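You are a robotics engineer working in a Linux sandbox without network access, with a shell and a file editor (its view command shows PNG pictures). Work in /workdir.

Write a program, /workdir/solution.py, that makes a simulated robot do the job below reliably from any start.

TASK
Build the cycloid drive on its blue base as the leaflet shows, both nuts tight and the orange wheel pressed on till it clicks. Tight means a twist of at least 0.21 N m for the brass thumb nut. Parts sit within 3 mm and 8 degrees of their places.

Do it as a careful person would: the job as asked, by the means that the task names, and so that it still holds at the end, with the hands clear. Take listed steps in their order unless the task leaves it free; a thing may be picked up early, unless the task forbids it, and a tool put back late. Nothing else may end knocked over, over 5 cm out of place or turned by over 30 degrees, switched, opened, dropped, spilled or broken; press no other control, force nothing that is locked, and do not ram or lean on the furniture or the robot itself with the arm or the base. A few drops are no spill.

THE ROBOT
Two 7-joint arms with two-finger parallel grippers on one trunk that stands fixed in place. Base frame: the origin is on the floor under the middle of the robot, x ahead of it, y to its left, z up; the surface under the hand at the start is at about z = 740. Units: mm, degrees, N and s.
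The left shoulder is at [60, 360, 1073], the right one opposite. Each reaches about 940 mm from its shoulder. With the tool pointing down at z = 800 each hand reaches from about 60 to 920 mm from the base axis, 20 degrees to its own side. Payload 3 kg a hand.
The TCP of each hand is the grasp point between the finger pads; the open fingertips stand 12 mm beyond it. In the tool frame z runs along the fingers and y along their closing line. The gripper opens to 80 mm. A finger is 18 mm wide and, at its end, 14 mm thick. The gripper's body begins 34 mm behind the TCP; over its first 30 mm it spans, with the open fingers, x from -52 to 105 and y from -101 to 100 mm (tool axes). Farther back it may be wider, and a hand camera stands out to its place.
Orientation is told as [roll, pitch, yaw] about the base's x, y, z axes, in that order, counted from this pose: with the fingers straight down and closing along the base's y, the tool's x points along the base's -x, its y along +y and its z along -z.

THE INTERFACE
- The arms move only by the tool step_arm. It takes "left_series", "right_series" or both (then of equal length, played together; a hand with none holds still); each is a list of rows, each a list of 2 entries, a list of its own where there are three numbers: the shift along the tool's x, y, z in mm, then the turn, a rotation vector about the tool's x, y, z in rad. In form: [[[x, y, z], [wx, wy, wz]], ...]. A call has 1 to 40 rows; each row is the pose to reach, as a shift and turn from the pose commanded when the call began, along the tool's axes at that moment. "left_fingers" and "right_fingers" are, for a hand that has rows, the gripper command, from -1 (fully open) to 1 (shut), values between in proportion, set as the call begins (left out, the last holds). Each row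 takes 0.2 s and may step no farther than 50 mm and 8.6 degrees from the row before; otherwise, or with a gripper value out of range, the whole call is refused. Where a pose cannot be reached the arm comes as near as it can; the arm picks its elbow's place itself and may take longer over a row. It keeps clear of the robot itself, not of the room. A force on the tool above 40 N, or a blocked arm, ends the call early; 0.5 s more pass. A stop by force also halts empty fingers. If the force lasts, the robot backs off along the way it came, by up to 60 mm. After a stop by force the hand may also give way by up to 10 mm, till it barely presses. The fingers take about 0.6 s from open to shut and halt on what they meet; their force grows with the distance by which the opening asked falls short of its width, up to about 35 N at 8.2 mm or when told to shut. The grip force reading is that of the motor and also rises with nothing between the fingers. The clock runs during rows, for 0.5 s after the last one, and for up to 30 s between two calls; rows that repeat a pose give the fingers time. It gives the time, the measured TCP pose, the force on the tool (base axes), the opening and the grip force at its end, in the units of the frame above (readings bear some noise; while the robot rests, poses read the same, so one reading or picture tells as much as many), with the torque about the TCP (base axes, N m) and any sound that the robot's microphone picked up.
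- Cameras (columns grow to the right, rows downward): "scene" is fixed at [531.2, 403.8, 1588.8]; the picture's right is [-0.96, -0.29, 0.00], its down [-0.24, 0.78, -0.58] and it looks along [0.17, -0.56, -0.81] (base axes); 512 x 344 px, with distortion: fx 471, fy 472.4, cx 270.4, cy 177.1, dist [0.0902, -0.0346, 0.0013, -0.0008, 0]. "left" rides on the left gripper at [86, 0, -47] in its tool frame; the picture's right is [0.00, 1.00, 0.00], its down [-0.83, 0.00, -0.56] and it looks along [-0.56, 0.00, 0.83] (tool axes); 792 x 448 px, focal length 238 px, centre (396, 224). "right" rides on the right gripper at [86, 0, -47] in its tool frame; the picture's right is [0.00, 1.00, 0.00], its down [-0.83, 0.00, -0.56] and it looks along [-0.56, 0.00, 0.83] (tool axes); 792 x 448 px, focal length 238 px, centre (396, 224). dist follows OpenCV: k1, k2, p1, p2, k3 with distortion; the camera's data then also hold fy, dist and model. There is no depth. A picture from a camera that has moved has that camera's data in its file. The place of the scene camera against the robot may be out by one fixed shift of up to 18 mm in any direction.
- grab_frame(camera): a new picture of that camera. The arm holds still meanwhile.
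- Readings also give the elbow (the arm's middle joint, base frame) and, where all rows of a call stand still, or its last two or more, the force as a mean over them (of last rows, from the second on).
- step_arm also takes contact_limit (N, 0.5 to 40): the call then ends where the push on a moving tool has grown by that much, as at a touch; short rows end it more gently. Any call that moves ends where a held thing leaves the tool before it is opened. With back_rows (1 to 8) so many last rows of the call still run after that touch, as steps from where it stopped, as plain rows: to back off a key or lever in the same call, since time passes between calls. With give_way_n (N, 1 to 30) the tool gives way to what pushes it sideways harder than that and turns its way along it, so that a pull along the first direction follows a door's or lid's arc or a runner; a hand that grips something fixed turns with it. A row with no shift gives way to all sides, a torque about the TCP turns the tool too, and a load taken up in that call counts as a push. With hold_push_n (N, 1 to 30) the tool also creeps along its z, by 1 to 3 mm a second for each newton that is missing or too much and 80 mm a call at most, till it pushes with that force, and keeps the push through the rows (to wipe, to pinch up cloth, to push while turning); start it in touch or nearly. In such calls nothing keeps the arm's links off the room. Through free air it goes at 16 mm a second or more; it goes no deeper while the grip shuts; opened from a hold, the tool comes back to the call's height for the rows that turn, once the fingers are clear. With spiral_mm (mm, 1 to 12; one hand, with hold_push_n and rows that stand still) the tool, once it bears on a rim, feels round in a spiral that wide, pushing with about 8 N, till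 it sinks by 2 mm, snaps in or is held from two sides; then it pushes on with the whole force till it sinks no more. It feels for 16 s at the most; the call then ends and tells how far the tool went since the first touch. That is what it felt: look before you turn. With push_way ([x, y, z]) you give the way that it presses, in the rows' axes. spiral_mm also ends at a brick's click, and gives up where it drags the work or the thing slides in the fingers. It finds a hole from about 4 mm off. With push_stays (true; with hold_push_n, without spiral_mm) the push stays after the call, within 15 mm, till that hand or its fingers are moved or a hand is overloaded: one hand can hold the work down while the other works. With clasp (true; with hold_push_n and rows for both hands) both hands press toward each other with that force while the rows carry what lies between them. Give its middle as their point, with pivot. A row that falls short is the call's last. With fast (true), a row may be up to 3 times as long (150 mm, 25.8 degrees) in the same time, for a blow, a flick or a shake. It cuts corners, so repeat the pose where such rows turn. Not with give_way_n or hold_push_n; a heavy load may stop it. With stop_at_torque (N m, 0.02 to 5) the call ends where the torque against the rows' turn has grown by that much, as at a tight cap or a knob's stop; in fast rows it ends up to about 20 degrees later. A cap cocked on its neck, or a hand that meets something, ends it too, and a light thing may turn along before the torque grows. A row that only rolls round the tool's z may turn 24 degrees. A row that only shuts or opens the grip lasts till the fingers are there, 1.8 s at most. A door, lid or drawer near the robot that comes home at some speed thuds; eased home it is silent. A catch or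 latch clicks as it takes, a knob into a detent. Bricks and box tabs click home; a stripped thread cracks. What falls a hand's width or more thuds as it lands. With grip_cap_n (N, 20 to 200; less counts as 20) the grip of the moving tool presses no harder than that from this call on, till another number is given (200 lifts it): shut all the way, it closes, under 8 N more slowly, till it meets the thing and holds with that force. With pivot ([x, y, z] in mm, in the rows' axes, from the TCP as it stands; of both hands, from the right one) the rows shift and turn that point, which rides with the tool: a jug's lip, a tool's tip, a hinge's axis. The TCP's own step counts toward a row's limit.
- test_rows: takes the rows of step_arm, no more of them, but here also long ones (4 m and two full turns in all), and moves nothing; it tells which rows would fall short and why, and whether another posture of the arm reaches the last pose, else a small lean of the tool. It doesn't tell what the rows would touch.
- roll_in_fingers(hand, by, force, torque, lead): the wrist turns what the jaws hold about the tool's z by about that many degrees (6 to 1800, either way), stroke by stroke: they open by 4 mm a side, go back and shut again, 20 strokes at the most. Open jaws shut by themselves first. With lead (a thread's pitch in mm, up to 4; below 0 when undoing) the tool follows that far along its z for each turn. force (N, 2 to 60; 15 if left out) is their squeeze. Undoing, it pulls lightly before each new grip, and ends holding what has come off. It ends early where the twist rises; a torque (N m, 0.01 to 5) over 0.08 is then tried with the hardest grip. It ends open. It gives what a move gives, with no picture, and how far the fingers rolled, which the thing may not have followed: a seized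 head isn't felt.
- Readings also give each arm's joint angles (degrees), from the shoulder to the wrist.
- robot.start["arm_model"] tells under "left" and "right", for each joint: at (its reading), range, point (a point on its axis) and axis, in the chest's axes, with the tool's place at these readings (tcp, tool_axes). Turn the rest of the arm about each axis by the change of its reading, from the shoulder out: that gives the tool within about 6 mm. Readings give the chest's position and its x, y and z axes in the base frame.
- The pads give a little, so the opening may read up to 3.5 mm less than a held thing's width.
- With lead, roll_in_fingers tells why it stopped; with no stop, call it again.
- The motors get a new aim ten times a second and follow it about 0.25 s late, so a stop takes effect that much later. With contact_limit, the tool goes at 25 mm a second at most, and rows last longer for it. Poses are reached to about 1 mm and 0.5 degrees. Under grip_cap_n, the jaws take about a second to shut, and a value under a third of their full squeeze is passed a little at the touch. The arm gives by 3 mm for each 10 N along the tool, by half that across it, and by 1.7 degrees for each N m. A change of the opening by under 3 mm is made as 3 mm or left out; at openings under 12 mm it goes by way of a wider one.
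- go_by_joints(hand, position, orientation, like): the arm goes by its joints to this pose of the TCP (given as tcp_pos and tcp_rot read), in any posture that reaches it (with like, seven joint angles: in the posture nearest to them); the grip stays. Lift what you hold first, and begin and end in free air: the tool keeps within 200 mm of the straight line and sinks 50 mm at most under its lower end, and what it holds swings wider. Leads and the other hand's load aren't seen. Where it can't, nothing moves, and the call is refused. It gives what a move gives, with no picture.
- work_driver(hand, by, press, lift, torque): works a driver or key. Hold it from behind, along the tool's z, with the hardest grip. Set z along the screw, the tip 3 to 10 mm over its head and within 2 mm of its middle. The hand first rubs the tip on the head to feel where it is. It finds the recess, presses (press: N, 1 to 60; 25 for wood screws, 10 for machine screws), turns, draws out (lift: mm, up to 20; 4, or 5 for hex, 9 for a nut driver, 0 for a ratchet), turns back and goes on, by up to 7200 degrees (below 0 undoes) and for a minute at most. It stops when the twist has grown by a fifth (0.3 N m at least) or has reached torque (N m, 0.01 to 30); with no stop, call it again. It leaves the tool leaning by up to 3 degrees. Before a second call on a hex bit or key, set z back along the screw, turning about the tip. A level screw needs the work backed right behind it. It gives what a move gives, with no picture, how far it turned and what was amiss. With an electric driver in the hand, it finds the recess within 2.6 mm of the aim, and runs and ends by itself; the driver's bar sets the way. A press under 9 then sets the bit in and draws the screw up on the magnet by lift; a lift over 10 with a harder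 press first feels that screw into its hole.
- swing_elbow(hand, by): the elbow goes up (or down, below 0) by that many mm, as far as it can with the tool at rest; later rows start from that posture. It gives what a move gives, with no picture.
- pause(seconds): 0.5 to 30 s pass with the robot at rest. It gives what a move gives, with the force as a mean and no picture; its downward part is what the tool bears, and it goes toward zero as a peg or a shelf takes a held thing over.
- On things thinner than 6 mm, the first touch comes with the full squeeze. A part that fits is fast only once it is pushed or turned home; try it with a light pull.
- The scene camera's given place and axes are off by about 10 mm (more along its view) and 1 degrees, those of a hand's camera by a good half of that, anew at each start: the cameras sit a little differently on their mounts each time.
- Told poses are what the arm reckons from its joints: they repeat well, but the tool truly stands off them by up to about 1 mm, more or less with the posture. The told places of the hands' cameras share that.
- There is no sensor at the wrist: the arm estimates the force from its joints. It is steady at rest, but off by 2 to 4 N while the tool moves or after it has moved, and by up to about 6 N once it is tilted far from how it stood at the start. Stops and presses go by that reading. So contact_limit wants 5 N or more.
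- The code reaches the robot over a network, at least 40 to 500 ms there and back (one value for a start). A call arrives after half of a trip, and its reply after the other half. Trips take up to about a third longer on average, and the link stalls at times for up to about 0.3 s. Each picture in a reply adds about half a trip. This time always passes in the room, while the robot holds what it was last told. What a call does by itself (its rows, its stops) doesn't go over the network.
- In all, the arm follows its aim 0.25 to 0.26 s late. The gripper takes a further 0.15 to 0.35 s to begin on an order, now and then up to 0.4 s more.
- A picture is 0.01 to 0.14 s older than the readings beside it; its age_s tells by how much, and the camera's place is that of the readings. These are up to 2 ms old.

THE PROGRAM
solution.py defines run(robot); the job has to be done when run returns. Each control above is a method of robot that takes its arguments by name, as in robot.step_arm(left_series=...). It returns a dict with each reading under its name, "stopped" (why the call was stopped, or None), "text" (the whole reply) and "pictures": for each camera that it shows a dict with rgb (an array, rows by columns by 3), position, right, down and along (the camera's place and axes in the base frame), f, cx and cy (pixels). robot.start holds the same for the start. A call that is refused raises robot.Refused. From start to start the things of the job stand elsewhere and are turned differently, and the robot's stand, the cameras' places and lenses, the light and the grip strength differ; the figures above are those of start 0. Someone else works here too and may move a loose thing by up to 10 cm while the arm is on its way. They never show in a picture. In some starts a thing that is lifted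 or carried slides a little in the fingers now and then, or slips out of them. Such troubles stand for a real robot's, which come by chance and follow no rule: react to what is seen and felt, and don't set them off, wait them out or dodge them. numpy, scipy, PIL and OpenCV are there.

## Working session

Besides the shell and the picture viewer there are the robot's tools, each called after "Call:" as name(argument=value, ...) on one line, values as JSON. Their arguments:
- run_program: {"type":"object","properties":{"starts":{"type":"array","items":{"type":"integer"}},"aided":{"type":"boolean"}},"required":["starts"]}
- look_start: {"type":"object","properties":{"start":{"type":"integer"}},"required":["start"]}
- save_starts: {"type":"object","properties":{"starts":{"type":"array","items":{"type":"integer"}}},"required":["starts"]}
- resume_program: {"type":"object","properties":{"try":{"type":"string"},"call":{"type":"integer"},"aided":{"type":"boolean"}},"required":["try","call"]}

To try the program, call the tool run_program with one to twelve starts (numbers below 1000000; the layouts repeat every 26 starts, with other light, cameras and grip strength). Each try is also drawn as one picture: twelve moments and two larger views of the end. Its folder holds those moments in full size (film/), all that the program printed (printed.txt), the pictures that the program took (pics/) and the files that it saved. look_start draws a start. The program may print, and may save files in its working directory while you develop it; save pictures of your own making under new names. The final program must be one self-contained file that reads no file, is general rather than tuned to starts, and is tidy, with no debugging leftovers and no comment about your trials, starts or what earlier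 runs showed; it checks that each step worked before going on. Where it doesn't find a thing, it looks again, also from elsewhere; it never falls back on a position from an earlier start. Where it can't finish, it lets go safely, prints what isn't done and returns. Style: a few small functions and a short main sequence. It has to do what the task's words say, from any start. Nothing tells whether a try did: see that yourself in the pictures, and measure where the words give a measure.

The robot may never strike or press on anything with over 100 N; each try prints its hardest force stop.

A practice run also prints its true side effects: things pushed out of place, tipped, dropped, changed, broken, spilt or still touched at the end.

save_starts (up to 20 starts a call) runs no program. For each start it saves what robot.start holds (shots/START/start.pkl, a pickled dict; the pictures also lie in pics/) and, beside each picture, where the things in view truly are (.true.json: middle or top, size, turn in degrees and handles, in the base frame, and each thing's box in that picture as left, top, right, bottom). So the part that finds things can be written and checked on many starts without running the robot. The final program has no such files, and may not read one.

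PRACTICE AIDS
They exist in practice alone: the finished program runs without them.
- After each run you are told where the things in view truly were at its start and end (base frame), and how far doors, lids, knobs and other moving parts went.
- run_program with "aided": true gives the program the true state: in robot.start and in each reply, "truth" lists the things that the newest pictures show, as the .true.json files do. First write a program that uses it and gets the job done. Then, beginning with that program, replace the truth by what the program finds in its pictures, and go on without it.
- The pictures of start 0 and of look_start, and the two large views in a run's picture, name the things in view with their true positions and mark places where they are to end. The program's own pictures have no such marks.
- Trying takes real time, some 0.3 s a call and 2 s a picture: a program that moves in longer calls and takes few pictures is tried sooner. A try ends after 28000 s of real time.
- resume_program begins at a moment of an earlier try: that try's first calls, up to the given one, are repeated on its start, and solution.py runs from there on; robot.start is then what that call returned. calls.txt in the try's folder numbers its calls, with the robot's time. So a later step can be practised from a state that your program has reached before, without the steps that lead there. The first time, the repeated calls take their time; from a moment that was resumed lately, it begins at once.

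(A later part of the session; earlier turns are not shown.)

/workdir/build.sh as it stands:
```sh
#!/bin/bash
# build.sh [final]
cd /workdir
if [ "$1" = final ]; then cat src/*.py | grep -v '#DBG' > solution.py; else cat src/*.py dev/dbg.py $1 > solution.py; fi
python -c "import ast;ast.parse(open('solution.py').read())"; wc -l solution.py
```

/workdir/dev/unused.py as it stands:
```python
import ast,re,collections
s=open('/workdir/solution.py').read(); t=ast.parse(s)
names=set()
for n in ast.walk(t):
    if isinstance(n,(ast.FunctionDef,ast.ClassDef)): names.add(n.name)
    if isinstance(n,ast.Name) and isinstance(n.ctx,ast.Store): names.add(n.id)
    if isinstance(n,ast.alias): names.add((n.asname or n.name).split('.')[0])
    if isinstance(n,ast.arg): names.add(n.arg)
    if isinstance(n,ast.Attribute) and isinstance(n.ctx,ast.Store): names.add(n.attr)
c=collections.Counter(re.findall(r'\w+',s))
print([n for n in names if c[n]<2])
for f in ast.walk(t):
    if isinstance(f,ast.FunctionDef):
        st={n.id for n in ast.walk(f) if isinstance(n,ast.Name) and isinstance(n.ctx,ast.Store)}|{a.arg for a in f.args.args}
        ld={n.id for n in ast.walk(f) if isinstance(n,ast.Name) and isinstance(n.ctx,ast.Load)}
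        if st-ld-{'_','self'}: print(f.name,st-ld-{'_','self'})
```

Call:
run_program(starts=[117,122,124], aided=true)

```text
start 117: the program ran to its end; ended at 923 s after 524 calls; force stops 0; side effects: none; picture: runs/041_start117/film.png
truly, at the start (base frame, mm): ring roller middle [845.0, -35.0, 755.0], turned -90.0 degrees; ring roller middle [845.0, -87.0, 755.0], turned -90.0 degrees; ring roller middle [845.0, -139.0, 755.0], turned -90.0 degrees; ring roller middle [793.0, -35.0, 755.0], turned -90.0 degrees; ring roller middle [793.0, -87.0, 755.0], turned -90.0 degrees; ring roller middle [793.0, -139.0, 755.0], turned -90.0 degrees; bridge spacer middle [735.0, -35.0, 759.0], turned -90.0 degrees; bridge spacer middle [735.0, -87.0, 759.0], turned -90.0 degrees; eccentric cam middle [735.0, -139.0, 755.0], turned -90.0 degrees; cam bearing middle [635.0, -40.0, 754.0], turned 180.0 degrees; lobed disc middle [840.0, -449.0, 755.0], turned -113.0 degrees; output hub middle [726.0, -514.0, 771.0], turned 46.0 degrees; bearing bridge middle [640.0, -275.0, 760.0], turned -90.0 degrees; top bearing middle [653.0, -395.0, 751.0], turned 75.0 degrees; brass thumb nut middle [630.0, -100.0, 753.0], turned 180.0 degrees; brass thumb nut middle [670.0, -150.0, 753.0], turned 180.0 degrees
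truly, at the end (base frame, mm): ring roller middle [845.0, -35.0, 755.0], turned -90.0 degrees; ring roller middle [845.0, -87.0, 755.0], turned -90.0 degrees; ring roller middle [845.0, -139.0, 755.0], turned -90.0 degrees; ring roller middle [793.0, -35.0, 755.0], turned -90.0 degrees; ring roller middle [793.0, -87.0, 755.0], turned -90.0 degrees; ring roller middle [793.0, -139.0, 755.0], turned -90.0 degrees; bridge spacer middle [735.0, -35.0, 759.0], turned -90.0 degrees; bridge spacer middle [735.0, -87.0, 759.0], turned -90.0 degrees; eccentric cam middle [735.0, -139.0, 755.0], turned -90.0 degrees; cam bearing middle [635.0, -40.0, 754.0], turned 180.0 degrees; lobed disc middle [840.0, -449.0, 755.0], turned -113.0 degrees; output hub middle [652.0, -489.0, 771.0], turned -52.0 degrees; bearing bridge middle [640.0, -275.0, 760.0], turned -90.0 degrees; top bearing middle [653.0, -395.0, 751.0], turned 75.0 degrees; brass thumb nut middle [630.0, -100.0, 753.0], turned 180.0 degrees; brass thumb nut middle [670.0, -150.0, 753.0], turned 180.0 degrees
The drive is built.

start 122: the program ran to its end; ended at 875 s after 564 calls; force stops 0; side effects: none; picture: runs/041_start122/film.png
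truly, at the start (base frame, mm): ring roller middle [845.0, 115.0, 755.0], turned -90.0 degrees; ring roller middle [845.0, 63.0, 755.0], turned -90.0 degrees; ring roller middle [845.0, 11.0, 755.0], turned -90.0 degrees; ring roller middle [793.0, 115.0, 755.0], turned -90.0 degrees; ring roller middle [793.0, 63.0, 755.0], turned -90.0 degrees; ring roller middle [793.0, 11.0, 755.0], turned -90.0 degrees; bridge spacer middle [735.0, 115.0, 759.0], turned -90.0 degrees; bridge spacer middle [735.0, 63.0, 759.0], turned -90.0 degrees; eccentric cam middle [735.0, 11.0, 755.0], turned -90.0 degrees; cam bearing middle [635.0, 110.0, 754.0], turned 180.0 degrees; lobed disc middle [818.0, -326.0, 755.0], turned -75.0 degrees; output hub middle [717.0, -325.0, 771.0], turned -90.0 degrees; bearing bridge middle [640.0, -125.0, 760.0], turned -90.0 degrees; top bearing middle [696.0, -220.0, 751.0], turned -82.0 degrees; brass thumb nut middle [630.0, 50.0, 753.0], turned 180.0 degrees; brass thumb nut middle [670.0, 0.0, 753.0], turned 180.0 degrees
truly, at the end (base frame, mm): ring roller middle [845.0, 115.0, 755.0], turned -90.0 degrees; ring roller middle [845.0, 63.0, 755.0], turned -90.0 degrees; ring roller middle [845.0, 11.0, 755.0], turned -90.0 degrees; ring roller middle [793.0, 115.0, 755.0], turned -90.0 degrees; ring roller middle [793.0, 63.0, 755.0], turned -90.0 degrees; ring roller middle [793.0, 11.0, 755.0], turned -90.0 degrees; bridge spacer middle [735.0, 115.0, 759.0], turned -90.0 degrees; bridge spacer middle [735.0, 63.0, 759.0], turned -90.0 degrees; eccentric cam middle [735.0, 11.0, 755.0], turned -90.0 degrees; cam bearing middle [635.0, 110.0, 754.0], turned 180.0 degrees; lobed disc middle [818.0, -326.0, 755.0], turned -75.0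 degrees; output hub middle [640.0, -342.0, 771.0], turned 6.0 degrees; bearing bridge middle [640.0, -117.0, 760.0], turned -90.0 degrees; top bearing middle [696.0, -220.0, 751.0], turned -82.0 degrees; brass thumb nut middle [630.0, 50.0, 753.0], turned 180.0 degrees; brass thumb nut middle [670.0, 0.0, 753.0], turned 180.0 degrees
The drive is built.

start 124: the program ran to its end; ended at 948 s after 541 calls; force stops 0; side effects: none; picture: runs/041_start124/film.png
truly, at the start (base frame, mm): ring roller middle [845.0, 65.0, 755.0], turned -90.0 degrees; ring roller middle [845.0, 13.0, 755.0], turned -90.0 degrees; ring roller middle [845.0, -39.0, 755.0], turned -90.0 degrees; ring roller middle [793.0, 65.0, 755.0], turned -90.0 degrees; ring roller middle [793.0, 13.0, 755.0], turned -90.0 degrees; ring roller middle [793.0, -39.0, 755.0], turned -90.0 degrees; bridge spacer middle [735.0, 65.0, 759.0], turned -90.0 degrees; bridge spacer middle [735.0, 13.0, 759.0], turned -90.0 degrees; eccentric cam middle [735.0, -39.0, 755.0], turned -90.0 degrees; cam bearing middle [635.0, 60.0, 754.0], turned 180.0 degrees; lobed disc middle [846.0, -332.0, 755.0], turned 66.0 degrees; output hub middle [717.0, -375.0, 771.0], turned -90.0 degrees; bearing bridge middle [640.0, -175.0, 760.0], turned -90.0 degrees; top bearing middle [635.0, -310.0, 751.0], turned 180.0 degrees; brass thumb nut middle [630.0, 0.0, 753.0], turned 180.0 degrees; brass thumb nut middle [670.0, -50.0, 753.0], turned 180.0 degrees
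truly, at the end (base frame, mm): ring roller middle [845.0, 65.0, 755.0], turned -90.0 degrees; ring roller middle [845.0, 13.0, 755.0], turned -90.0 degrees; ring roller middle [845.0, -39.0, 755.0], turned -90.0 degrees; ring roller middle [793.0, 65.0, 755.0], turned -90.0 degrees; ring roller middle [793.0, 13.0, 755.0], turned -90.0 degrees; ring roller middle [793.0, -39.0, 755.0], turned -90.0 degrees; bridge spacer middle [735.0, 65.0, 759.0], turned -90.0 degrees; bridge spacer middle [735.0, 13.0, 759.0], turned -90.0 degrees; eccentric cam middle [735.0, -39.0, 755.0], turned -90.0 degrees; cam bearing middle [635.0, 60.0, 754.0], turned 180.0 degrees; lobed disc middle [847.0, -332.0, 755.0], turned 66.0 degrees; output hub middle [730.0, -378.0, 771.0], turned 177.0 degrees; bearing bridge middle [640.0, -175.0, 760.0], turned -90.0 degrees; top bearing middle [635.0, -310.0, 751.0], turned 180.0 degrees; brass thumb nut middle [630.0, 0.0, 753.0], turned 180.0 degrees; brass thumb nut middle [670.0, -50.0, 753.0], turned 180.0 degrees
The drive is built.
```

```bash
cd /workdir && python dev/tum.py 041 | cut -c1-330; grep -c Warning runs/041*/printed.txt
```

```text
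== 041_start117

wheel |r0 h0.00 W.87@0d1/ take H LIES
wheel ? |r0 h0.00 W.87@0d1/ take H LIES
wheel ? |r0 h0.05 W.02@0d6/ |r0 h0.00 W.91@0d0/ take H take LIES
wheel ? |r0 h0.73 T.88@0d1/ |r0 T.78@179d1/ |r32t-88 T.77@179d0/ take |r0 T.69@89d10/ |r-32t66 T.69@89d0/ take |r0 W.79@0d8/ |r0 h-0.03 W.91@0d1/ take H
hub |r0 H.97@0d1/0 take H0 take LIES133[725,-503,768]
hub ? faint s0.65> 132.39 |r-44t88 U.67@134d2/133 take |r0 H.87@0d13/0 |r0 H.98@0d0/0 take H0 take LIES127[590,-483,767]
hub ? faint s0.72> 126.67 |r-44t88 U.79@128d1/127 take |r0 L.66@64d62/64 |r32t-64 L.81@63d0/64 take |r0 H.87@0d2/0 |r0 H.97@0d0/0 take H0 take LIES139[715,-562,765]
hub ? faint s0.60> 141.19 |r-32t66 U.66@141d1/139 take |r0 U.74@134d63/133 |r-44t88 U.75@135d1/133 take |r0 L.66@63d61/65 |r32t-63 L.82@64d1/65 take |r0 H.87@0d1/0 |r0 H.97@0d1/0 take H0
== 041_start122

wheel |r0 h0.02 W.89@0d1/ take H take LIES
wheel ? |r0 h0.86 T.86@0d1/ |r0 T.79@175d1/ |r-32t66 T.79@177d0/ take |r0 T.79@172d29/ |r-32t66 T.78@176d0/ take |r0 T.78@174d28/ |r-32t66 T.78@174d0/ take |r0 T.77@180d26/ |r-32t66 T.78@173d0/ take |r0 T.76@176d28/ |r-32t66 T.78@173d0/ take |r0 T.78@175d32/ |r-32t66 T.78@175d0/ take |r0 T.77@179d25/ |r-32t66 T.78@178d0/ take ta
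hub ? |r0 H.00@0d0/0 take H0 take LIES133[715,-317,768]
hub ? faint s0.72> 132.00 |r-44t88 U.82@134d2/133 take |r0 L.59@63d61/64 |r-32t63 L.77@62d1/64 take |r0 H.88@0d3/0 |r0 H.00@0d1/0 take H0 take LIES133[717,-347,768]
hub ? faint s0.69> 132.91 |r-44t88 U.74@134d1/133 take |r0 H.88@0d13/0 |r0 H.99@0d0/0 take H0 take LIES133[631,-335,768]
hub ? faint s0.78> 133.48 |r-44t88 U.74@134d0/133 take |r0 H.88@0d12/0 |r0 H.00@0d1/0 take H0
== 041_start124

wheel |r0 h0.00 W.86@0d1/ take H take LIES
wheel ? faint s0.62> 89.16 |r-56t88 T.62@90d1/ take |r0 W.76@0d4/ |r0 h0.01 W.86@0d2/ take H take LIES
wheel ? |r0 h0.74 T.83@0d2/ |r0 T.75@180d0/ |r20t-66 T.75@179d0/ SLIPPED something is in the way at the tumbled wheel
wheel ? |r0 h0.72 T.83@0d2/ |r0 T.76@180d1/ |r20t-66 T.75@177d0/ take |r0 T.75@175d27/ |r-32t66 T.75@178d0/ take |r0 T.75@169d23/ |r12t-66 T.76@167d0/ take |r0 T.78@176d26/ ? |r-4^ h0.66 T.83@0d2/ |r0 T.76@173d0/ ? take SLIPPED no wheel is to be found where a hand can take it
hub ? |r0 H.99@0d1/0 take H1 take LIES180[699,-354,771]
hub ? faint s0.77> 178.68 |r-44t88 U.75@180d1/180 take |r0 U.73@134d74/133 |r-44t88 U.78@135d1/133 take |r0 H.79@0d11/0 |r0 H.99@0d0/0 take H0 take LIES9[795,-342,775]
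hub ? |r0 H.52@0d1/9 take H9 take LIES133[756,-350,768]
hub ? faint s0.66> 133.34 |r-44t88 U.76@135d1/133 take |r0 H.80@0d14/0 |r0 H.99@0d1/0 take H0
runs/041_start117/printed.txt:0
runs/041_start122/printed.txt:0
runs/041_start124/printed.txt:0
```

```bash
cd /workdir && ./build.sh final && python dev/unused.py; awk 'length>120' solution.py; grep -n "note\|DBG" solution.py; python -m pyflakes solution.py 2>&1 | head; cp solution.py final_042.py; rm -rf src_042; cp -r src src_042
```

```text
1326 solution.py
[]
python3.13: No module named pyflakes
```

Call:
run_program(starts=[128,129,130,131,132,133,134,135,136,137,138,139])

```text
start 128: the program ran to its end; ended at 795 s after 500 calls; force stops 0; side effects: none; picture: runs/042_start128/film.png
truly, at the start (base frame, mm): ring roller middle [845.0, 65.0, 755.0], turned -90.0 degrees; ring roller middle [845.0, 13.0, 755.0], turned -90.0 degrees; ring roller middle [845.0, -39.0, 755.0], turned -90.0 degrees; ring roller middle [793.0, 65.0, 755.0], turned -90.0 degrees; ring roller middle [793.0, 13.0, 755.0], turned -90.0 degrees; ring roller middle [793.0, -39.0, 755.0], turned -90.0 degrees; bridge spacer middle [735.0, 65.0, 759.0], turned -90.0 degrees; bridge spacer middle [735.0, 13.0, 759.0], turned -90.0 degrees; eccentric cam middle [735.0, -39.0, 755.0], turned -90.0 degrees; cam bearing middle [635.0, 60.0, 754.0], turned 180.0 degrees; lobed disc middle [835.0, -413.0, 755.0], turned 18.0 degrees; output hub middle [698.0, -322.0, 771.0], turned -21.0 degrees; bearing bridge middle [640.0, -175.0, 760.0], turned -90.0 degrees; top bearing middle [696.0, -116.0, 751.0], turned 57.0 degrees; brass thumb nut middle [630.0, 0.0, 753.0], turned 180.0 degrees; brass thumb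 nut middle [670.0, -50.0, 753.0], turned 180.0 degrees
truly, at the end (base frame, mm): ring roller middle [742.0, -177.0, 805.0], turned -62.0 degrees; ring roller middle [766.0, -216.0, 805.0], turned -34.0 degrees; ring roller middle [765.0, -137.0, 805.0], turned 69.0 degrees; ring roller middle [811.0, -136.0, 805.0], turned 7.0 degrees; ring roller middle [834.0, -176.0, 805.0], turned -131.0 degrees; bridge spacer middle [789.0, -246.0, 809.0], turned -146.0 degrees; bridge spacer middle [787.0, -106.0, 809.0], turned -98.0 degrees; lobed disc middle [791.0, -174.0, 805.0], turned -162.0 degrees; output hub middle [789.0, -176.0, 823.0], turned -19.0 degrees; bearing bridge middle [789.0, -176.0, 825.0], turned -89.0 degrees; top bearing middle [789.0, -176.0, 829.0], turned 95.0 degrees; brass thumb nut middle [789.0, -246.0, 837.0], turned -85.0 degrees; brass thumb nut middle [787.0, -106.0, 837.0], turned -92.0 degrees; output wheel middle [789.0, -176.0, 844.0], turned 90.0 degrees; yellow wiping cloth middle [637.0, -577.0, 758.0], its own corners [[712.0, -525.0, 745.0], [578.0, -519.0, 745.0], [574.0, -632.0, 745.0], [696.0, -636.0, 745.0]], 30% lying open; blue t-shirt middle [722.0, 279.0, 756.0], its own corners (two of the hem, then the upper outer ends) [[564.0, 375.0, 763.0], [870.0, 415.0, 765.0], [878.0, 243.0, 768.0], [564.0, 232.0, 781.0]], the middle of its top edge [717.0, 147.0, 766.0], 45% lying open
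The nut bore a twist of 0.54 N m.
The nut bore a twist of 0.64 N m.
The drive is built.

start 129: the program ran to its end; ended at 974 s after 493 calls; force stops 0; side effects: none; picture: runs/042_start129/film.png
truly, at the start (base frame, mm): ring roller middle [845.0, 65.0, 755.0], turned -90.0 degrees; ring roller middle [845.0, 13.0, 755.0], turned -90.0 degrees; ring roller middle [845.0, -39.0, 755.0], turned -90.0 degrees; ring roller middle [793.0, 65.0, 755.0], turned -90.0 degrees; ring roller middle [793.0, 13.0, 755.0], turned -90.0 degrees; ring roller middle [793.0, -39.0, 755.0], turned -90.0 degrees; bridge spacer middle [735.0, 65.0, 759.0], turned -90.0 degrees; bridge spacer middle [735.0, 13.0, 759.0], turned -90.0 degrees; eccentric cam middle [735.0, -39.0, 755.0], turned -90.0 degrees; cam bearing middle [635.0, 60.0, 754.0], turned 180.0 degrees; lobed disc middle [839.0, -361.0, 755.0], turned 30.0 degrees; output hub middle [721.0, -394.0, 771.0], turned 95.0 degrees; bearing bridge middle [640.0, -175.0, 760.0], turned -90.0 degrees; top bearing middle [607.0, -292.0, 751.0], turned 149.0 degrees; brass thumb nut middle [630.0, 0.0, 753.0], turned 180.0 degrees; brass thumb nut middle [670.0, -50.0, 753.0], turned 180.0 degrees
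truly, at the end (base frame, mm): ring roller middle [745.0, -175.0, 805.0], turned -59.0 degrees; ring roller middle [768.0, -215.0, 805.0], turned -26.0 degrees; ring roller middle [814.0, -215.0, 805.0], turned -176.0 degrees; ring roller middle [768.0, -135.0, 805.0], turned 72.0 degrees; bridge spacer middle [792.0, -245.0, 809.0], turned -147.0 degrees; bridge spacer middle [791.0, -106.0, 809.0], turned -98.0 degrees; lobed disc middle [792.0, -175.0, 805.0], turned -90.0 degrees; output hub middle [792.0, -175.0, 823.0], turned 53.0 degrees; bearing bridge middle [792.0, -175.0, 825.0], turned -90.0 degrees; top bearing middle [792.0, -175.0, 829.0], turned 158.0 degrees; brass thumb nut middle [791.0, -245.0, 837.0], turned -87.0 degrees; brass thumb nut middle [791.0, -105.0, 837.0], turned -104.0 degrees; output wheel middle [792.0, -175.0, 844.0], turned -102.0 degrees; yellow wiping cloth middle [637.0, -577.0, 758.0], its own corners [[712.0, -525.0, 745.0], [578.0, -519.0, 745.0], [574.0, -632.0, 745.0], [696.0, -636.0, 745.0]], 30% lying open; blue t-shirt middle [722.0, 279.0, 756.0], its own corners (two of the hem, then the upper outer ends) [[564.0, 375.0, 763.0], [870.0, 415.0, 765.0], [878.0, 243.0, 768.0], [564.0, 232.0, 781.0]], the middle of its top edge [717.0, 147.0, 766.0], 45% lying open; shirt basket middle [720.0, 280.0, 765.0], turned -90.0 degrees
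The nut bore a twist of 0.51 N m.
The nut bore a twist of 0.47 N m.
The drive is built.

start 130: the program ran to its end; ended at 779 s after 526 calls; force stops 0; side effects: none; picture: runs/042_start130/film.png
truly, at the start (base frame, mm): ring roller middle [845.0, 115.0, 755.0], turned -90.0 degrees; ring roller middle [845.0, 63.0, 755.0], turned -90.0 degrees; ring roller middle [845.0, 11.0, 755.0], turned -90.0 degrees; ring roller middle [793.0, 115.0, 755.0], turned -90.0 degrees; ring roller middle [793.0, 63.0, 755.0], turned -90.0 degrees; ring roller middle [793.0, 11.0, 755.0], turned -90.0 degrees; bridge spacer middle [735.0, 115.0, 759.0], turned -90.0 degrees; bridge spacer middle [735.0, 63.0, 759.0], turned -90.0 degrees; eccentric cam middle [735.0, 11.0, 755.0], turned -90.0 degrees; cam bearing middle [635.0, 110.0, 754.0], turned 180.0 degrees; lobed disc middle [841.0, -285.0, 755.0], turned -63.0 degrees; output hub middle [734.0, -258.0, 771.0], turned 2.0 degrees; bearing bridge middle [640.0, -125.0, 760.0], turned -90.0 degrees; top bearing middle [600.0, -241.0, 751.0], turned 93.0 degrees; brass thumb nut middle [630.0, 50.0, 753.0], turned 180.0 degrees; brass thumb nut middle [670.0, 0.0, 753.0], turned 180.0 degrees
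truly, at the end (base frame, mm): ring roller middle [743.0, -123.0, 805.0], turned 10.0 degrees; ring roller middle [765.0, -164.0, 805.0], turned -174.0 degrees; ring roller middle [810.0, -165.0, 805.0], turned -41.0 degrees; ring roller middle [768.0, -84.0, 805.0], turned -112.0 degrees; ring roller middle [813.0, -86.0, 805.0], turned 125.0 degrees; ring roller middle [835.0, -126.0, 805.0], turned -142.0 degrees; bridge spacer middle [787.0, -195.0, 809.0], turned -42.0 degrees; bridge spacer middle [792.0, -54.0, 809.0], turned -35.0 degrees; lobed disc middle [792.0, -123.0, 805.0], turned -161.0 degrees; output hub middle [790.0, -125.0, 823.0], turned -17.0 degrees; bearing bridge middle [789.0, -125.0, 825.0], turned -92.0 degrees; top bearing middle [789.0, -125.0, 829.0], turned 93.0 degrees; brass thumb nut middle [786.0, -195.0, 837.0], turned -79.0 degrees; brass thumb nut middle [792.0, -55.0, 837.0], turned -97.0 degrees; output wheel middle [790.0, -125.0, 844.0], turned 0.0 degrees; yellow wiping cloth middle [637.0, -527.0, 758.0], its own corners [[713.0, -475.0, 745.0], [578.0, -469.0, 745.0], [574.0, -582.0, 745.0], [696.0, -586.0, 745.0]], 30% lying open
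The nut bore a twist of 0.34 N m.
The nut bore a twist of 0.46 N m.
The drive is built.

start 131: the program ran to its end; ended at 1089 s after 607 calls; force stops 0; side effects: none; picture: runs/042_start131/film.png
truly, at the start (base frame, mm): ring roller middle [845.0, 165.0, 755.0], turned -90.0 degrees; ring roller middle [845.0, 113.0, 755.0], turned -90.0 degrees; ring roller middle [845.0, 61.0, 755.0], turned -90.0 degrees; ring roller middle [793.0, 165.0, 755.0], turned -90.0 degrees; ring roller middle [793.0, 113.0, 755.0], turned -90.0 degrees; ring roller middle [793.0, 61.0, 755.0], turned -90.0 degrees; bridge spacer middle [735.0, 165.0, 759.0], turned -90.0 degrees; bridge spacer middle [735.0, 113.0, 759.0], turned -90.0 degrees; eccentric cam middle [735.0, 61.0, 755.0], turned -90.0 degrees; cam bearing middle [635.0, 160.0, 754.0], turned 180.0 degrees; lobed disc middle [841.0, -237.0, 755.0], turned -30.0 degrees; output hub middle [717.0, -275.0, 771.0], turned -90.0 degrees; bearing bridge middle [640.0, -75.0, 760.0], turned -90.0 degrees; top bearing middle [694.0, -187.0, 751.0], turned 109.0 degrees; brass thumb nut middle [630.0, 100.0, 753.0], turned 180.0 degrees; brass thumb nut middle [670.0, 50.0, 753.0], turned 180.0 degrees
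truly, at the end (base frame, mm): ring roller middle [744.0, -74.0, 805.0], turned -85.0 degrees; ring roller middle [765.0, -114.0, 805.0], turned 111.0 degrees; ring roller middle [811.0, -116.0, 805.0], turned -39.0 degrees; ring roller middle [768.0, -35.0, 805.0], turned -90.0 degrees; ring roller middle [814.0, -37.0, 805.0], turned -45.0 degrees; ring roller middle [835.0, -78.0, 805.0], turned 43.0 degrees; bridge spacer middle [786.0, -146.0, 809.0], turned -122.0 degrees; bridge spacer middle [793.0, -6.0, 809.0], turned -29.0 degrees; lobed disc middle [795.0, -75.0, 805.0], turned 125.0 degrees; output hub middle [790.0, -76.0, 823.0], turned -165.0 degrees; bearing bridge middle [789.0, -76.0, 825.0], turned -93.0 degrees; top bearing middle [790.0, -76.0, 829.0], turned 115.0 degrees; brass thumb nut middle [786.0, -146.0, 837.0], turned -82.0 degrees; brass thumb nut middle [793.0, -6.0, 837.0], turned -138.0 degrees; output wheel middle [790.0, -76.0, 844.0], turned -22.0 degrees; yellow wiping cloth middle [637.0, -477.0, 758.0], its own corners [[713.0, -425.0, 745.0], [578.0, -419.0, 745.0], [574.0, -532.0, 745.0], [696.0, -536.0, 745.0]], 30% lying open
The nut bore a twist of 0.33 N m.
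The nut bore a twist of 0.29 N m.
The drive is built.

start 132: the program ran to its end; ended at 922 s after 561 calls; force stops 0; side effects: none; picture: runs/042_start132/film.png
truly, at the start (base frame, mm): ring roller middle [845.0, 65.0, 755.0], turned -90.0 degrees; ring roller middle [845.0, 13.0, 755.0], turned -90.0 degrees; ring roller middle [845.0, -39.0, 755.0], turned -90.0 degrees; ring roller middle [793.0, 65.0, 755.0], turned -90.0 degrees; ring roller middle [793.0, 13.0, 755.0], turned -90.0 degrees; ring roller middle [793.0, -39.0, 755.0], turned -90.0 degrees; bridge spacer middle [735.0, 65.0, 759.0], turned -90.0 degrees; bridge spacer middle [735.0, 13.0, 759.0], turned -90.0 degrees; eccentric cam middle [735.0, -39.0, 755.0], turned -90.0 degrees; cam bearing middle [635.0, 60.0, 754.0], turned 180.0 degrees; lobed disc middle [830.0, -338.0, 755.0], turned -167.0 degrees; output hub middle [717.0, -375.0, 771.0], turned -90.0 degrees; bearing bridge middle [640.0, -175.0, 760.0], turned -90.0 degrees; top bearing middle [664.0, -289.0, 751.0], turned -155.0 degrees; brass thumb nut middle [630.0, 0.0, 753.0], turned 180.0 degrees; brass thumb nut middle [670.0, -50.0, 753.0], turned 180.0 degrees
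truly, at the end (base frame, mm): ring roller middle [745.0, -176.0, 805.0], turned -60.0 degrees; ring roller middle [768.0, -216.0, 805.0], turned -45.0 degrees; ring roller middle [768.0, -136.0, 805.0], turned -173.0 degrees; bridge spacer middle [790.0, -246.0, 809.0], turned -90.0 degrees; bridge spacer middle [791.0, -105.0, 809.0], turned -48.0 degrees; lobed disc middle [796.0, -175.0, 805.0], turned 123.0 degrees; output hub middle [791.0, -176.0, 823.0], turned -92.0 degrees; bearing bridge middle [791.0, -176.0, 825.0], turned -91.0 degrees; top bearing middle [791.0, -176.0, 829.0], turned 142.0 degrees; brass thumb nut middle [790.0, -246.0, 837.0], turned -78.0 degrees; brass thumb nut middle [791.0, -106.0, 837.0], turned -96.0 degrees; output wheel middle [791.0, -176.0, 844.0], turned 69.0 degrees; yellow wiping cloth middle [637.0, -577.0, 758.0], its own corners [[712.0, -525.0, 745.0], [578.0, -519.0, 745.0], [574.0, -632.0, 745.0], [696.0, -636.0, 745.0]], 30% lying open; blue t-shirt middle [722.0, 279.0, 756.0], its own corners (two of the hem, then the upper outer ends) [[564.0, 375.0, 763.0], [870.0, 415.0, 765.0], [878.0, 243.0, 768.0], [564.0, 232.0, 781.0]], the middle of its top edge [717.0, 147.0, 766.0], 45% lying open; shirt basket middle [720.0, 280.0, 765.0], turned -90.0 degrees; green wiping cloth middle [780.0, -574.0, 760.0], its own corners [[831.0, -496.0, 745.0], [712.0, -497.0, 745.0], [710.0, -648.0, 750.0], [845.0, -634.0, 745.0]], 32% lying open
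The nut bore a twist of 0.38 N m.
The nut bore a twist of 0.34 N m.
The drive is built.

start 133: the program ran to its end; ended at 853 s after 510 calls; force stops 0; side effects: none; picture: runs/042_start133/film.png
truly, at the start (base frame, mm): ring roller middle [845.0, 65.0, 755.0], turned -90.0 degrees; ring roller middle [845.0, 13.0, 755.0], turned -90.0 degrees; ring roller middle [845.0, -39.0, 755.0], turned -90.0 degrees; ring roller middle [793.0, 65.0, 755.0], turned -90.0 degrees; ring roller middle [793.0, 13.0, 755.0], turned -90.0 degrees; ring roller middle [793.0, -39.0, 755.0], turned -90.0 degrees; bridge spacer middle [735.0, 65.0, 759.0], turned -90.0 degrees; bridge spacer middle [735.0, 13.0, 759.0], turned -90.0 degrees; eccentric cam middle [735.0, -39.0, 755.0], turned -90.0 degrees; cam bearing middle [635.0, 60.0, 754.0], turned 180.0 degrees; lobed disc middle [818.0, -376.0, 755.0], turned -75.0 degrees; output hub middle [717.0, -375.0, 771.0], turned -90.0 degrees; bearing bridge middle [640.0, -175.0, 760.0], turned -90.0 degrees; top bearing middle [761.0, -300.0, 751.0], turned 173.0 degrees; brass thumb nut middle [630.0, 0.0, 753.0], turned 180.0 degrees; brass thumb nut middle [670.0, -50.0, 753.0], turned 180.0 degrees
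truly, at the end (base frame, mm): ring roller middle [743.0, -175.0, 805.0], turned -62.0 degrees; ring roller middle [767.0, -215.0, 805.0], turned -20.0 degrees; ring roller middle [812.0, -214.0, 805.0], turned -177.0 degrees; ring roller middle [766.0, -135.0, 805.0], turned 113.0 degrees; ring roller middle [835.0, -174.0, 805.0], turned -130.0 degrees; bridge spacer middle [790.0, -245.0, 809.0], turned -146.0 degrees; bridge spacer middle [789.0, -105.0, 809.0], turned -98.0 degrees; lobed disc middle [790.0, -174.0, 805.0], turned -91.0 degrees; output hub middle [790.0, -175.0, 823.0], turned -92.0 degrees; bearing bridge middle [790.0, -175.0, 825.0], turned -90.0 degrees; top bearing middle [790.0, -175.0, 829.0], turned 76.0 degrees; brass thumb nut middle [790.0, -245.0, 837.0], turned -81.0 degrees; brass thumb nut middle [789.0, -105.0, 837.0], turned -87.0 degrees; output wheel middle [790.0, -175.0, 844.0], turned -50.0 degrees; yellow wiping cloth middle [637.0, -577.0, 758.0], its own corners [[712.0, -525.0, 745.0], [578.0, -519.0, 745.0], [574.0, -632.0, 745.0], [696.0, -636.0, 745.0]], 30% lying open; blue t-shirt middle [722.0, 279.0, 756.0], its own corners (two of the hem, then the upper outer ends) [[564.0, 375.0, 763.0], [870.0, 415.0, 765.0], [878.0, 243.0, 768.0], [564.0, 232.0, 781.0]], the middle of its top edge [717.0, 147.0, 766.0], 45% lying open
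The nut bore a twist of 0.46 N m.
The nut bore a twist of 0.39 N m.
The drive is built.

start 134: the program ran to its end; ended at 925 s after 507 calls; force stops 0; side effects: none; picture: runs/042_start134/film.png
truly, at the start (base frame, mm): ring roller middle [845.0, 65.0, 755.0], turned -90.0 degrees; ring roller middle [845.0, 13.0, 755.0], turned -90.0 degrees; ring roller middle [845.0, -39.0, 755.0], turned -90.0 degrees; ring roller middle [793.0, 65.0, 755.0], turned -90.0 degrees; ring roller middle [793.0, 13.0, 755.0], turned -90.0 degrees; ring roller middle [793.0, -39.0, 755.0], turned -90.0 degrees; bridge spacer middle [735.0, 65.0, 759.0], turned -90.0 degrees; bridge spacer middle [735.0, 13.0, 759.0], turned -90.0 degrees; eccentric cam middle [735.0, -39.0, 755.0], turned -90.0 degrees; cam bearing middle [635.0, 60.0, 754.0], turned 180.0 degrees; lobed disc middle [835.0, -324.0, 755.0], turned 11.0 degrees; output hub middle [805.0, -424.0, 771.0], turned -23.0 degrees; bearing bridge middle [640.0, -175.0, 760.0], turned -90.0 degrees; top bearing middle [717.0, -290.0, 751.0], turned -98.0 degrees; brass thumb nut middle [630.0, 0.0, 753.0], turned 180.0 degrees; brass thumb nut middle [670.0, -50.0, 753.0], turned 180.0 degrees
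truly, at the end (base frame, mm): ring roller middle [745.0, -176.0, 805.0], turned -60.0 degrees; ring roller middle [768.0, -215.0, 805.0], turned -44.0 degrees; ring roller middle [814.0, -215.0, 805.0], turned -173.0 degrees; ring roller middle [768.0, -136.0, 805.0], turned 101.0 degrees; ring roller middle [814.0, -136.0, 805.0], turned -18.0 degrees; ring roller middle [837.0, -175.0, 805.0], turned -128.0 degrees; bridge spacer middle [791.0, -246.0, 809.0], turned -151.0 degrees; bridge spacer middle [791.0, -106.0, 809.0], turned -98.0 degrees; lobed disc middle [794.0, -178.0, 805.0], turned -18.0 degrees; output hub middle [791.0, -176.0, 823.0], turned -19.0 degrees; bearing bridge middle [791.0, -176.0, 825.0], turned -90.0 degrees; top bearing middle [791.0, -176.0, 829.0], turned -107.0 degrees; brass thumb nut middle [791.0, -246.0, 837.0], turned -87.0 degrees; brass thumb nut middle [791.0, -106.0, 837.0], turned -106.0 degrees; output wheel middle [791.0, -176.0, 844.0], turned -164.0 degrees; yellow wiping cloth middle [637.0, -577.0, 758.0], its own corners [[712.0, -525.0, 745.0], [578.0, -519.0, 745.0], [574.0, -632.0, 745.0], [696.0, -636.0, 745.0]], 30% lying open
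Trying again: the fingers did not shut on the roller.
The nut bore a twist of 0.48 N m.
The nut bore a twist of 0.52 N m.
The drive is built.

start 135: the program ran to its end; ended at 898 s after 526 calls; force stops 0; side effects: none; picture: runs/042_start135/film.png
truly, at the start (base frame, mm): ring roller middle [845.0, 65.0, 755.0], turned -90.0 degrees; ring roller middle [845.0, 13.0, 755.0], turned -90.0 degrees; ring roller middle [845.0, -39.0, 755.0], turned -90.0 degrees; ring roller middle [793.0, 65.0, 755.0], turned -90.0 degrees; ring roller middle [793.0, 13.0, 755.0], turned -90.0 degrees; ring roller middle [793.0, -39.0, 755.0], turned -90.0 degrees; bridge spacer middle [735.0, 65.0, 759.0], turned -90.0 degrees; bridge spacer middle [735.0, 13.0, 759.0], turned -90.0 degrees; eccentric cam middle [735.0, -39.0, 755.0], turned -90.0 degrees; cam bearing middle [635.0, 60.0, 754.0], turned 180.0 degrees; lobed disc middle [818.0, -376.0, 755.0], turned -75.0 degrees; output hub middle [717.0, -375.0, 771.0], turned -90.0 degrees; bearing bridge middle [640.0, -175.0, 760.0], turned -90.0 degrees; top bearing middle [625.0, -315.0, 751.0], turned 123.0 degrees; brass thumb nut middle [630.0, 0.0, 753.0], turned 180.0 degrees; brass thumb nut middle [670.0, -50.0, 753.0], turned 180.0 degrees
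truly, at the end (base frame, mm): ring roller middle [746.0, -175.0, 805.0], turned -73.0 degrees; ring roller middle [767.0, -216.0, 805.0], turned -37.0 degrees; ring roller middle [771.0, -136.0, 805.0], turned 120.0 degrees; ring roller middle [816.0, -139.0, 805.0], turned 2.0 degrees; bridge spacer middle [787.0, -247.0, 809.0], turned -96.0 degrees; bridge spacer middle [796.0, -107.0, 809.0], turned -50.0 degrees; lobed disc middle [793.0, -178.0, 805.0], turned -92.0 degrees; output hub middle [792.0, -177.0, 823.0], turned -21.0 degrees; bearing bridge middle [792.0, -178.0, 825.0], turned -93.0 degrees; top bearing middle [792.0, -178.0, 829.0], turned 122.0 degrees; brass thumb nut middle [787.0, -247.0, 837.0], turned -79.0 degrees; brass thumb nut middle [795.0, -108.0, 837.0], turned -98.0 degrees; output wheel middle [792.0, -177.0, 844.0], turned -175.0 degrees; yellow wiping cloth middle [637.0, -577.0, 758.0], its own corners [[712.0, -525.0, 745.0], [578.0, -519.0, 745.0], [574.0, -632.0, 745.0], [696.0, -636.0, 745.0]], 30% lying open; blue t-shirt middle [722.0, 279.0, 756.0], its own corners (two of the hem, then the upper outer ends) [[564.0, 375.0, 763.0], [870.0, 415.0, 765.0], [878.0, 243.0, 768.0], [564.0, 232.0, 781.0]], the middle of its top edge [717.0, 147.0, 766.0], 45% lying open; shirt basket middle [720.0, 280.0, 765.0], turned -90.0 degrees
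The nut bore a twist of 0.38 N m.
The nut bore a twist of 0.33 N m.
The drive is built.

start 136: the program ran to its end; ended at 908 s after 532 calls; force stops 0; side effects: none; picture: runs/042_start136/film.png
truly, at the start (base frame, mm): ring roller middle [845.0, 65.0, 755.0], turned -90.0 degrees; ring roller middle [845.0, 13.0, 755.0], turned -90.0 degrees; ring roller middle [845.0, -39.0, 755.0], turned -90.0 degrees; ring roller middle [793.0, 65.0, 755.0], turned -90.0 degrees; ring roller middle [793.0, 13.0, 755.0], turned -90.0 degrees; ring roller middle [793.0, -39.0, 755.0], turned -90.0 degrees; bridge spacer middle [735.0, 65.0, 759.0], turned -90.0 degrees; bridge spacer middle [735.0, 13.0, 759.0], turned -90.0 degrees; eccentric cam middle [735.0, -39.0, 755.0], turned -90.0 degrees; cam bearing middle [635.0, 60.0, 754.0], turned 180.0 degrees; lobed disc middle [743.0, -318.0, 755.0], turned 91.0 degrees; output hub middle [708.0, -424.0, 771.0], turned 90.0 degrees; bearing bridge middle [640.0, -175.0, 760.0], turned -90.0 degrees; top bearing middle [646.0, -334.0, 751.0], turned 97.0 degrees; brass thumb nut middle [630.0, 0.0, 753.0], turned 180.0 degrees; brass thumb nut middle [670.0, -50.0, 753.0], turned 180.0 degrees
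truly, at the end (base frame, mm): ring roller middle [744.0, -172.0, 805.0], turned -66.0 degrees; ring roller middle [765.0, -213.0, 805.0], turned 139.0 degrees; ring roller middle [769.0, -134.0, 805.0], turned 114.0 degrees; ring roller middle [815.0, -136.0, 805.0], turned 2.0 degrees; bridge spacer middle [786.0, -244.0, 809.0], turned -90.0 degrees; bridge spacer middle [794.0, -104.0, 809.0], turned -17.0 degrees; lobed disc middle [792.0, -176.0, 805.0], turned -24.0 degrees; output hub middle [790.0, -174.0, 823.0], turned 120.0 degrees; bearing bridge middle [790.0, -175.0, 825.0], turned -93.0 degrees; top bearing middle [790.0, -175.0, 829.0], turned 75.0 degrees; brass thumb nut middle [786.0, -244.0, 837.0], turned -81.0 degrees; brass thumb nut middle [794.0, -105.0, 837.0], turned -101.0 degrees; output wheel middle [790.0, -174.0, 844.0], turned -90.0 degrees; yellow wiping cloth middle [637.0, -577.0, 758.0], its own corners [[712.0, -525.0, 745.0], [578.0, -519.0, 745.0], [574.0, -632.0, 745.0], [696.0, -636.0, 745.0]], 30% lying open; blue t-shirt middle [722.0, 279.0, 756.0], its own corners (two of the hem, then the upper outer ends) [[564.0, 375.0, 763.0], [870.0, 415.0, 765.0], [878.0, 243.0, 768.0], [564.0, 232.0, 781.0]], the middle of its top edge [717.0, 147.0, 766.0], 45% lying open; shirt basket middle [720.0, 280.0, 765.0], turned -90.0 degrees
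Trying again: the fingers did not shut on the roller.
The nut bore a twist of 0.29 N m.
The nut bore a twist of 0.39 N m.
The drive is built.

start 137: the program ran to its end; ended at 943 s after 619 calls; force stops 0; side effects: none; picture: runs/042_start137/film.png
truly, at the start (base frame, mm): ring roller middle [845.0, 165.0, 755.0], turned -90.0 degrees; ring roller middle [845.0, 113.0, 755.0], turned -90.0 degrees; ring roller middle [845.0, 61.0, 755.0], turned -90.0 degrees; ring roller middle [793.0, 165.0, 755.0], turned -90.0 degrees; ring roller middle [793.0, 113.0, 755.0], turned -90.0 degrees; ring roller middle [793.0, 61.0, 755.0], turned -90.0 degrees; bridge spacer middle [735.0, 165.0, 759.0], turned -90.0 degrees; bridge spacer middle [735.0, 113.0, 759.0], turned -90.0 degrees; eccentric cam middle [735.0, 61.0, 755.0], turned -90.0 degrees; cam bearing middle [635.0, 160.0, 754.0], turned 180.0 degrees; lobed disc middle [818.0, -276.0, 755.0], turned -75.0 degrees; output hub middle [717.0, -275.0, 771.0], turned -90.0 degrees; bearing bridge middle [640.0, -75.0, 760.0], turned -90.0 degrees; top bearing middle [729.0, -192.0, 751.0], turned 75.0 degrees; brass thumb nut middle [630.0, 100.0, 753.0], turned 180.0 degrees; brass thumb nut middle [670.0, 50.0, 753.0], turned 180.0 degrees
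truly, at the end (base frame, mm): ring roller middle [747.0, -74.0, 805.0], turned -74.0 degrees; ring roller middle [768.0, -115.0, 805.0], turned 98.0 degrees; ring roller middle [814.0, -116.0, 805.0], turned -37.0 degrees; ring roller middle [770.0, -35.0, 805.0], turned -82.0 degrees; ring roller middle [816.0, -36.0, 805.0], turned -10.0 degrees; ring roller middle [838.0, -77.0, 805.0], turned 118.0 degrees; bridge spacer middle [791.0, -146.0, 809.0], turned -113.0 degrees; bridge spacer middle [794.0, -6.0, 809.0], turned -33.0 degrees; lobed disc middle [794.0, -76.0, 805.0], turned -91.0 degrees; output hub middle [793.0, -76.0, 823.0], turned -90.0 degrees; bearing bridge middle [793.0, -76.0, 825.0], turned -92.0 degrees; top bearing middle [793.0, -76.0, 829.0], turned 53.0 degrees; brass thumb nut middle [794.0, -6.0, 837.0], turned -141.0 degrees; brass thumb nut middle [790.0, -146.0, 837.0], turned -79.0 degrees; output wheel middle [793.0, -76.0, 844.0], turned 129.0 degrees; yellow wiping cloth middle [637.0, -477.0, 758.0], its own corners [[713.0, -425.0, 745.0], [578.0, -419.0, 745.0], [574.0, -532.0, 745.0], [696.0, -536.0, 745.0]], 30% lying open
Trying again: the cam bearing left the fingers.
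The nut bore a twist of 0.41 N m.
The nut bore a twist of 0.32 N m.
The drive is built.

start 138: the program ran to its end; ended at 684 s after 452 calls; force stops 0; side effects: none; picture: runs/042_start138/film.png
truly, at the start (base frame, mm): ring roller middle [845.0, -35.0, 755.0], turned -90.0 degrees; ring roller middle [845.0, -87.0, 755.0], turned -90.0 degrees; ring roller middle [845.0, -139.0, 755.0], turned -90.0 degrees; ring roller middle [793.0, -35.0, 755.0], turned -90.0 degrees; ring roller middle [793.0, -87.0, 755.0], turned -90.0 degrees; ring roller middle [793.0, -139.0, 755.0], turned -90.0 degrees; bridge spacer middle [735.0, -35.0, 759.0], turned -90.0 degrees; bridge spacer middle [735.0, -87.0, 759.0], turned -90.0 degrees; eccentric cam middle [735.0, -139.0, 755.0], turned -90.0 degrees; cam bearing middle [635.0, -40.0, 754.0], turned 180.0 degrees; lobed disc middle [850.0, -462.0, 755.0], turned 130.0 degrees; output hub middle [717.0, -475.0, 771.0], turned -90.0 degrees; bearing bridge middle [640.0, -275.0, 760.0], turned -90.0 degrees; top bearing middle [717.0, -397.0, 751.0], turned -117.0 degrees; brass thumb nut middle [630.0, -100.0, 753.0], turned 180.0 degrees; brass thumb nut middle [670.0, -150.0, 753.0], turned 180.0 degrees
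truly, at the end (base frame, mm): ring roller middle [744.0, -275.0, 805.0], turned -73.0 degrees; ring roller middle [768.0, -314.0, 805.0], turned -29.0 degrees; ring roller middle [767.0, -234.0, 805.0], turned -114.0 degrees; ring roller middle [814.0, -313.0, 805.0], turned -51.0 degrees; ring roller middle [812.0, -234.0, 805.0], turned -37.0 degrees; ring roller middle [836.0, -273.0, 805.0], turned -125.0 degrees; bridge spacer middle [791.0, -343.0, 809.0], turned -89.0 degrees; bridge spacer middle [790.0, -204.0, 809.0], turned -45.0 degrees; eccentric cam middle [793.0, -275.0, 805.0], turned -100.0 degrees; cam bearing middle [794.0, -274.0, 804.0], turned -115.0 degrees; lobed disc middle [791.0, -274.0, 805.0], turned -87.0 degrees; output hub middle [791.0, -274.0, 823.0], turned -89.0 degrees; bearing bridge middle [790.0, -273.0, 825.0], turned -89.0 degrees; top bearing middle [791.0, -274.0, 829.0], turned -123.0 degrees; brass thumb nut middle [791.0, -344.0, 837.0], turned -84.0 degrees; brass thumb nut middle [789.0, -204.0, 837.0], turned -88.0 degrees
The nut bore a twist of 0.45 N m.
The nut bore a twist of 0.45 N m.
The drive is built.

start 139: the program ran to its end; ended at 923 s after 585 calls; force stops 0; side effects: none; picture: runs/042_start139/film.png
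truly, at the start (base frame, mm): ring roller middle [845.0, 65.0, 755.0], turned -90.0 degrees; ring roller middle [845.0, 13.0, 755.0], turned -90.0 degrees; ring roller middle [845.0, -39.0, 755.0], turned -90.0 degrees; ring roller middle [793.0, 65.0, 755.0], turned -90.0 degrees; ring roller middle [793.0, 13.0, 755.0], turned -90.0 degrees; ring roller middle [793.0, -39.0, 755.0], turned -90.0 degrees; bridge spacer middle [735.0, 65.0, 759.0], turned -90.0 degrees; bridge spacer middle [735.0, 13.0, 759.0], turned -90.0 degrees; eccentric cam middle [735.0, -39.0, 755.0], turned -90.0 degrees; cam bearing middle [635.0, 60.0, 754.0], turned 180.0 degrees; lobed disc middle [834.0, -342.0, 755.0], turned -25.0 degrees; output hub middle [715.0, -422.0, 771.0], turned -164.0 degrees; bearing bridge middle [640.0, -175.0, 760.0], turned -90.0 degrees; top bearing middle [639.0, -324.0, 751.0], turned 121.0 degrees; brass thumb nut middle [630.0, 0.0, 753.0], turned 180.0 degrees; brass thumb nut middle [670.0, -50.0, 753.0], turned 180.0 degrees
truly, at the end (base frame, mm): ring roller middle [742.0, -171.0, 805.0], turned -67.0 degrees; ring roller middle [763.0, -212.0, 805.0], turned -39.0 degrees; ring roller middle [809.0, -214.0, 805.0], turned -177.0 degrees; ring roller middle [767.0, -133.0, 805.0], turned 68.0 degrees; ring roller middle [813.0, -134.0, 805.0], turned 3.0 degrees; ring roller middle [834.0, -175.0, 805.0], turned -133.0 degrees; bridge spacer middle [785.0, -243.0, 809.0], turned -149.0 degrees; bridge spacer middle [792.0, -104.0, 809.0], turned -116.0 degrees; lobed disc middle [789.0, -174.0, 805.0], turned -92.0 degrees; output hub middle [789.0, -173.0, 823.0], turned 52.0 degrees; bearing bridge middle [788.0, -173.0, 825.0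], turned -93.0 degrees; top bearing middle [789.0, -173.0, 829.0], turned 179.0 degrees; brass thumb nut middle [785.0, -243.0, 837.0], turned -83.0 degrees; brass thumb nut middle [791.0, -103.0, 837.0], turned -98.0 degrees; output wheel middle [789.0, -173.0, 844.0], turned -90.0 degrees; yellow wiping cloth middle [637.0, -577.0, 758.0], its own corners [[713.0, -525.0, 745.0], [578.0, -519.0, 745.0], [574.0, -632.0, 745.0], [696.0, -636.0, 745.0]], 30% lying open
Trying again: the hub left the fingers.
The nut bore a twist of 0.33 N m.
The nut bore a twist of 0.35 N m.
The drive is built.
```

```bash
cd /workdir; for s in 134 136 137 139; do echo == $s; cat runs/042_start$s/printed.txt; done; head -5 runs/042_start134/calls.txt | cut -c1-300; ls runs/042_start134/pics | wc -l; ls runs/042_start134/film
```

```text
== 134
Trying again: the fingers did not shut on the roller.
The nut bore a twist of 0.48 N m.
The nut bore a twist of 0.52 N m.
The drive is built.
== 136
Trying again: the fingers did not shut on the roller.
The nut bore a twist of 0.29 N m.
The nut bore a twist of 0.39 N m.
The drive is built.
== 137
Trying again: the cam bearing left the fingers.
The nut bore a twist of 0.41 N m.
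The nut bore a twist of 0.32 N m.
The drive is built.
== 139
Trying again: the hub left the fingers.
The nut bore a twist of 0.33 N m.
The nut bore a twist of 0.35 N m.
The drive is built.
1 2.3 s step_arm
2 4.4 s step_arm
3 4.7 s grab_frame
4 8.3 s step_arm
5 8.7 s grab_frame
182
00_0s.png
01_45s.png
02_82s.png
03_106s.png
04_151s.png
05_219s.png
06_310s.png
07_429s.png
08_590s.png
09_691s.png
10_812s.png
11_925s.png
```

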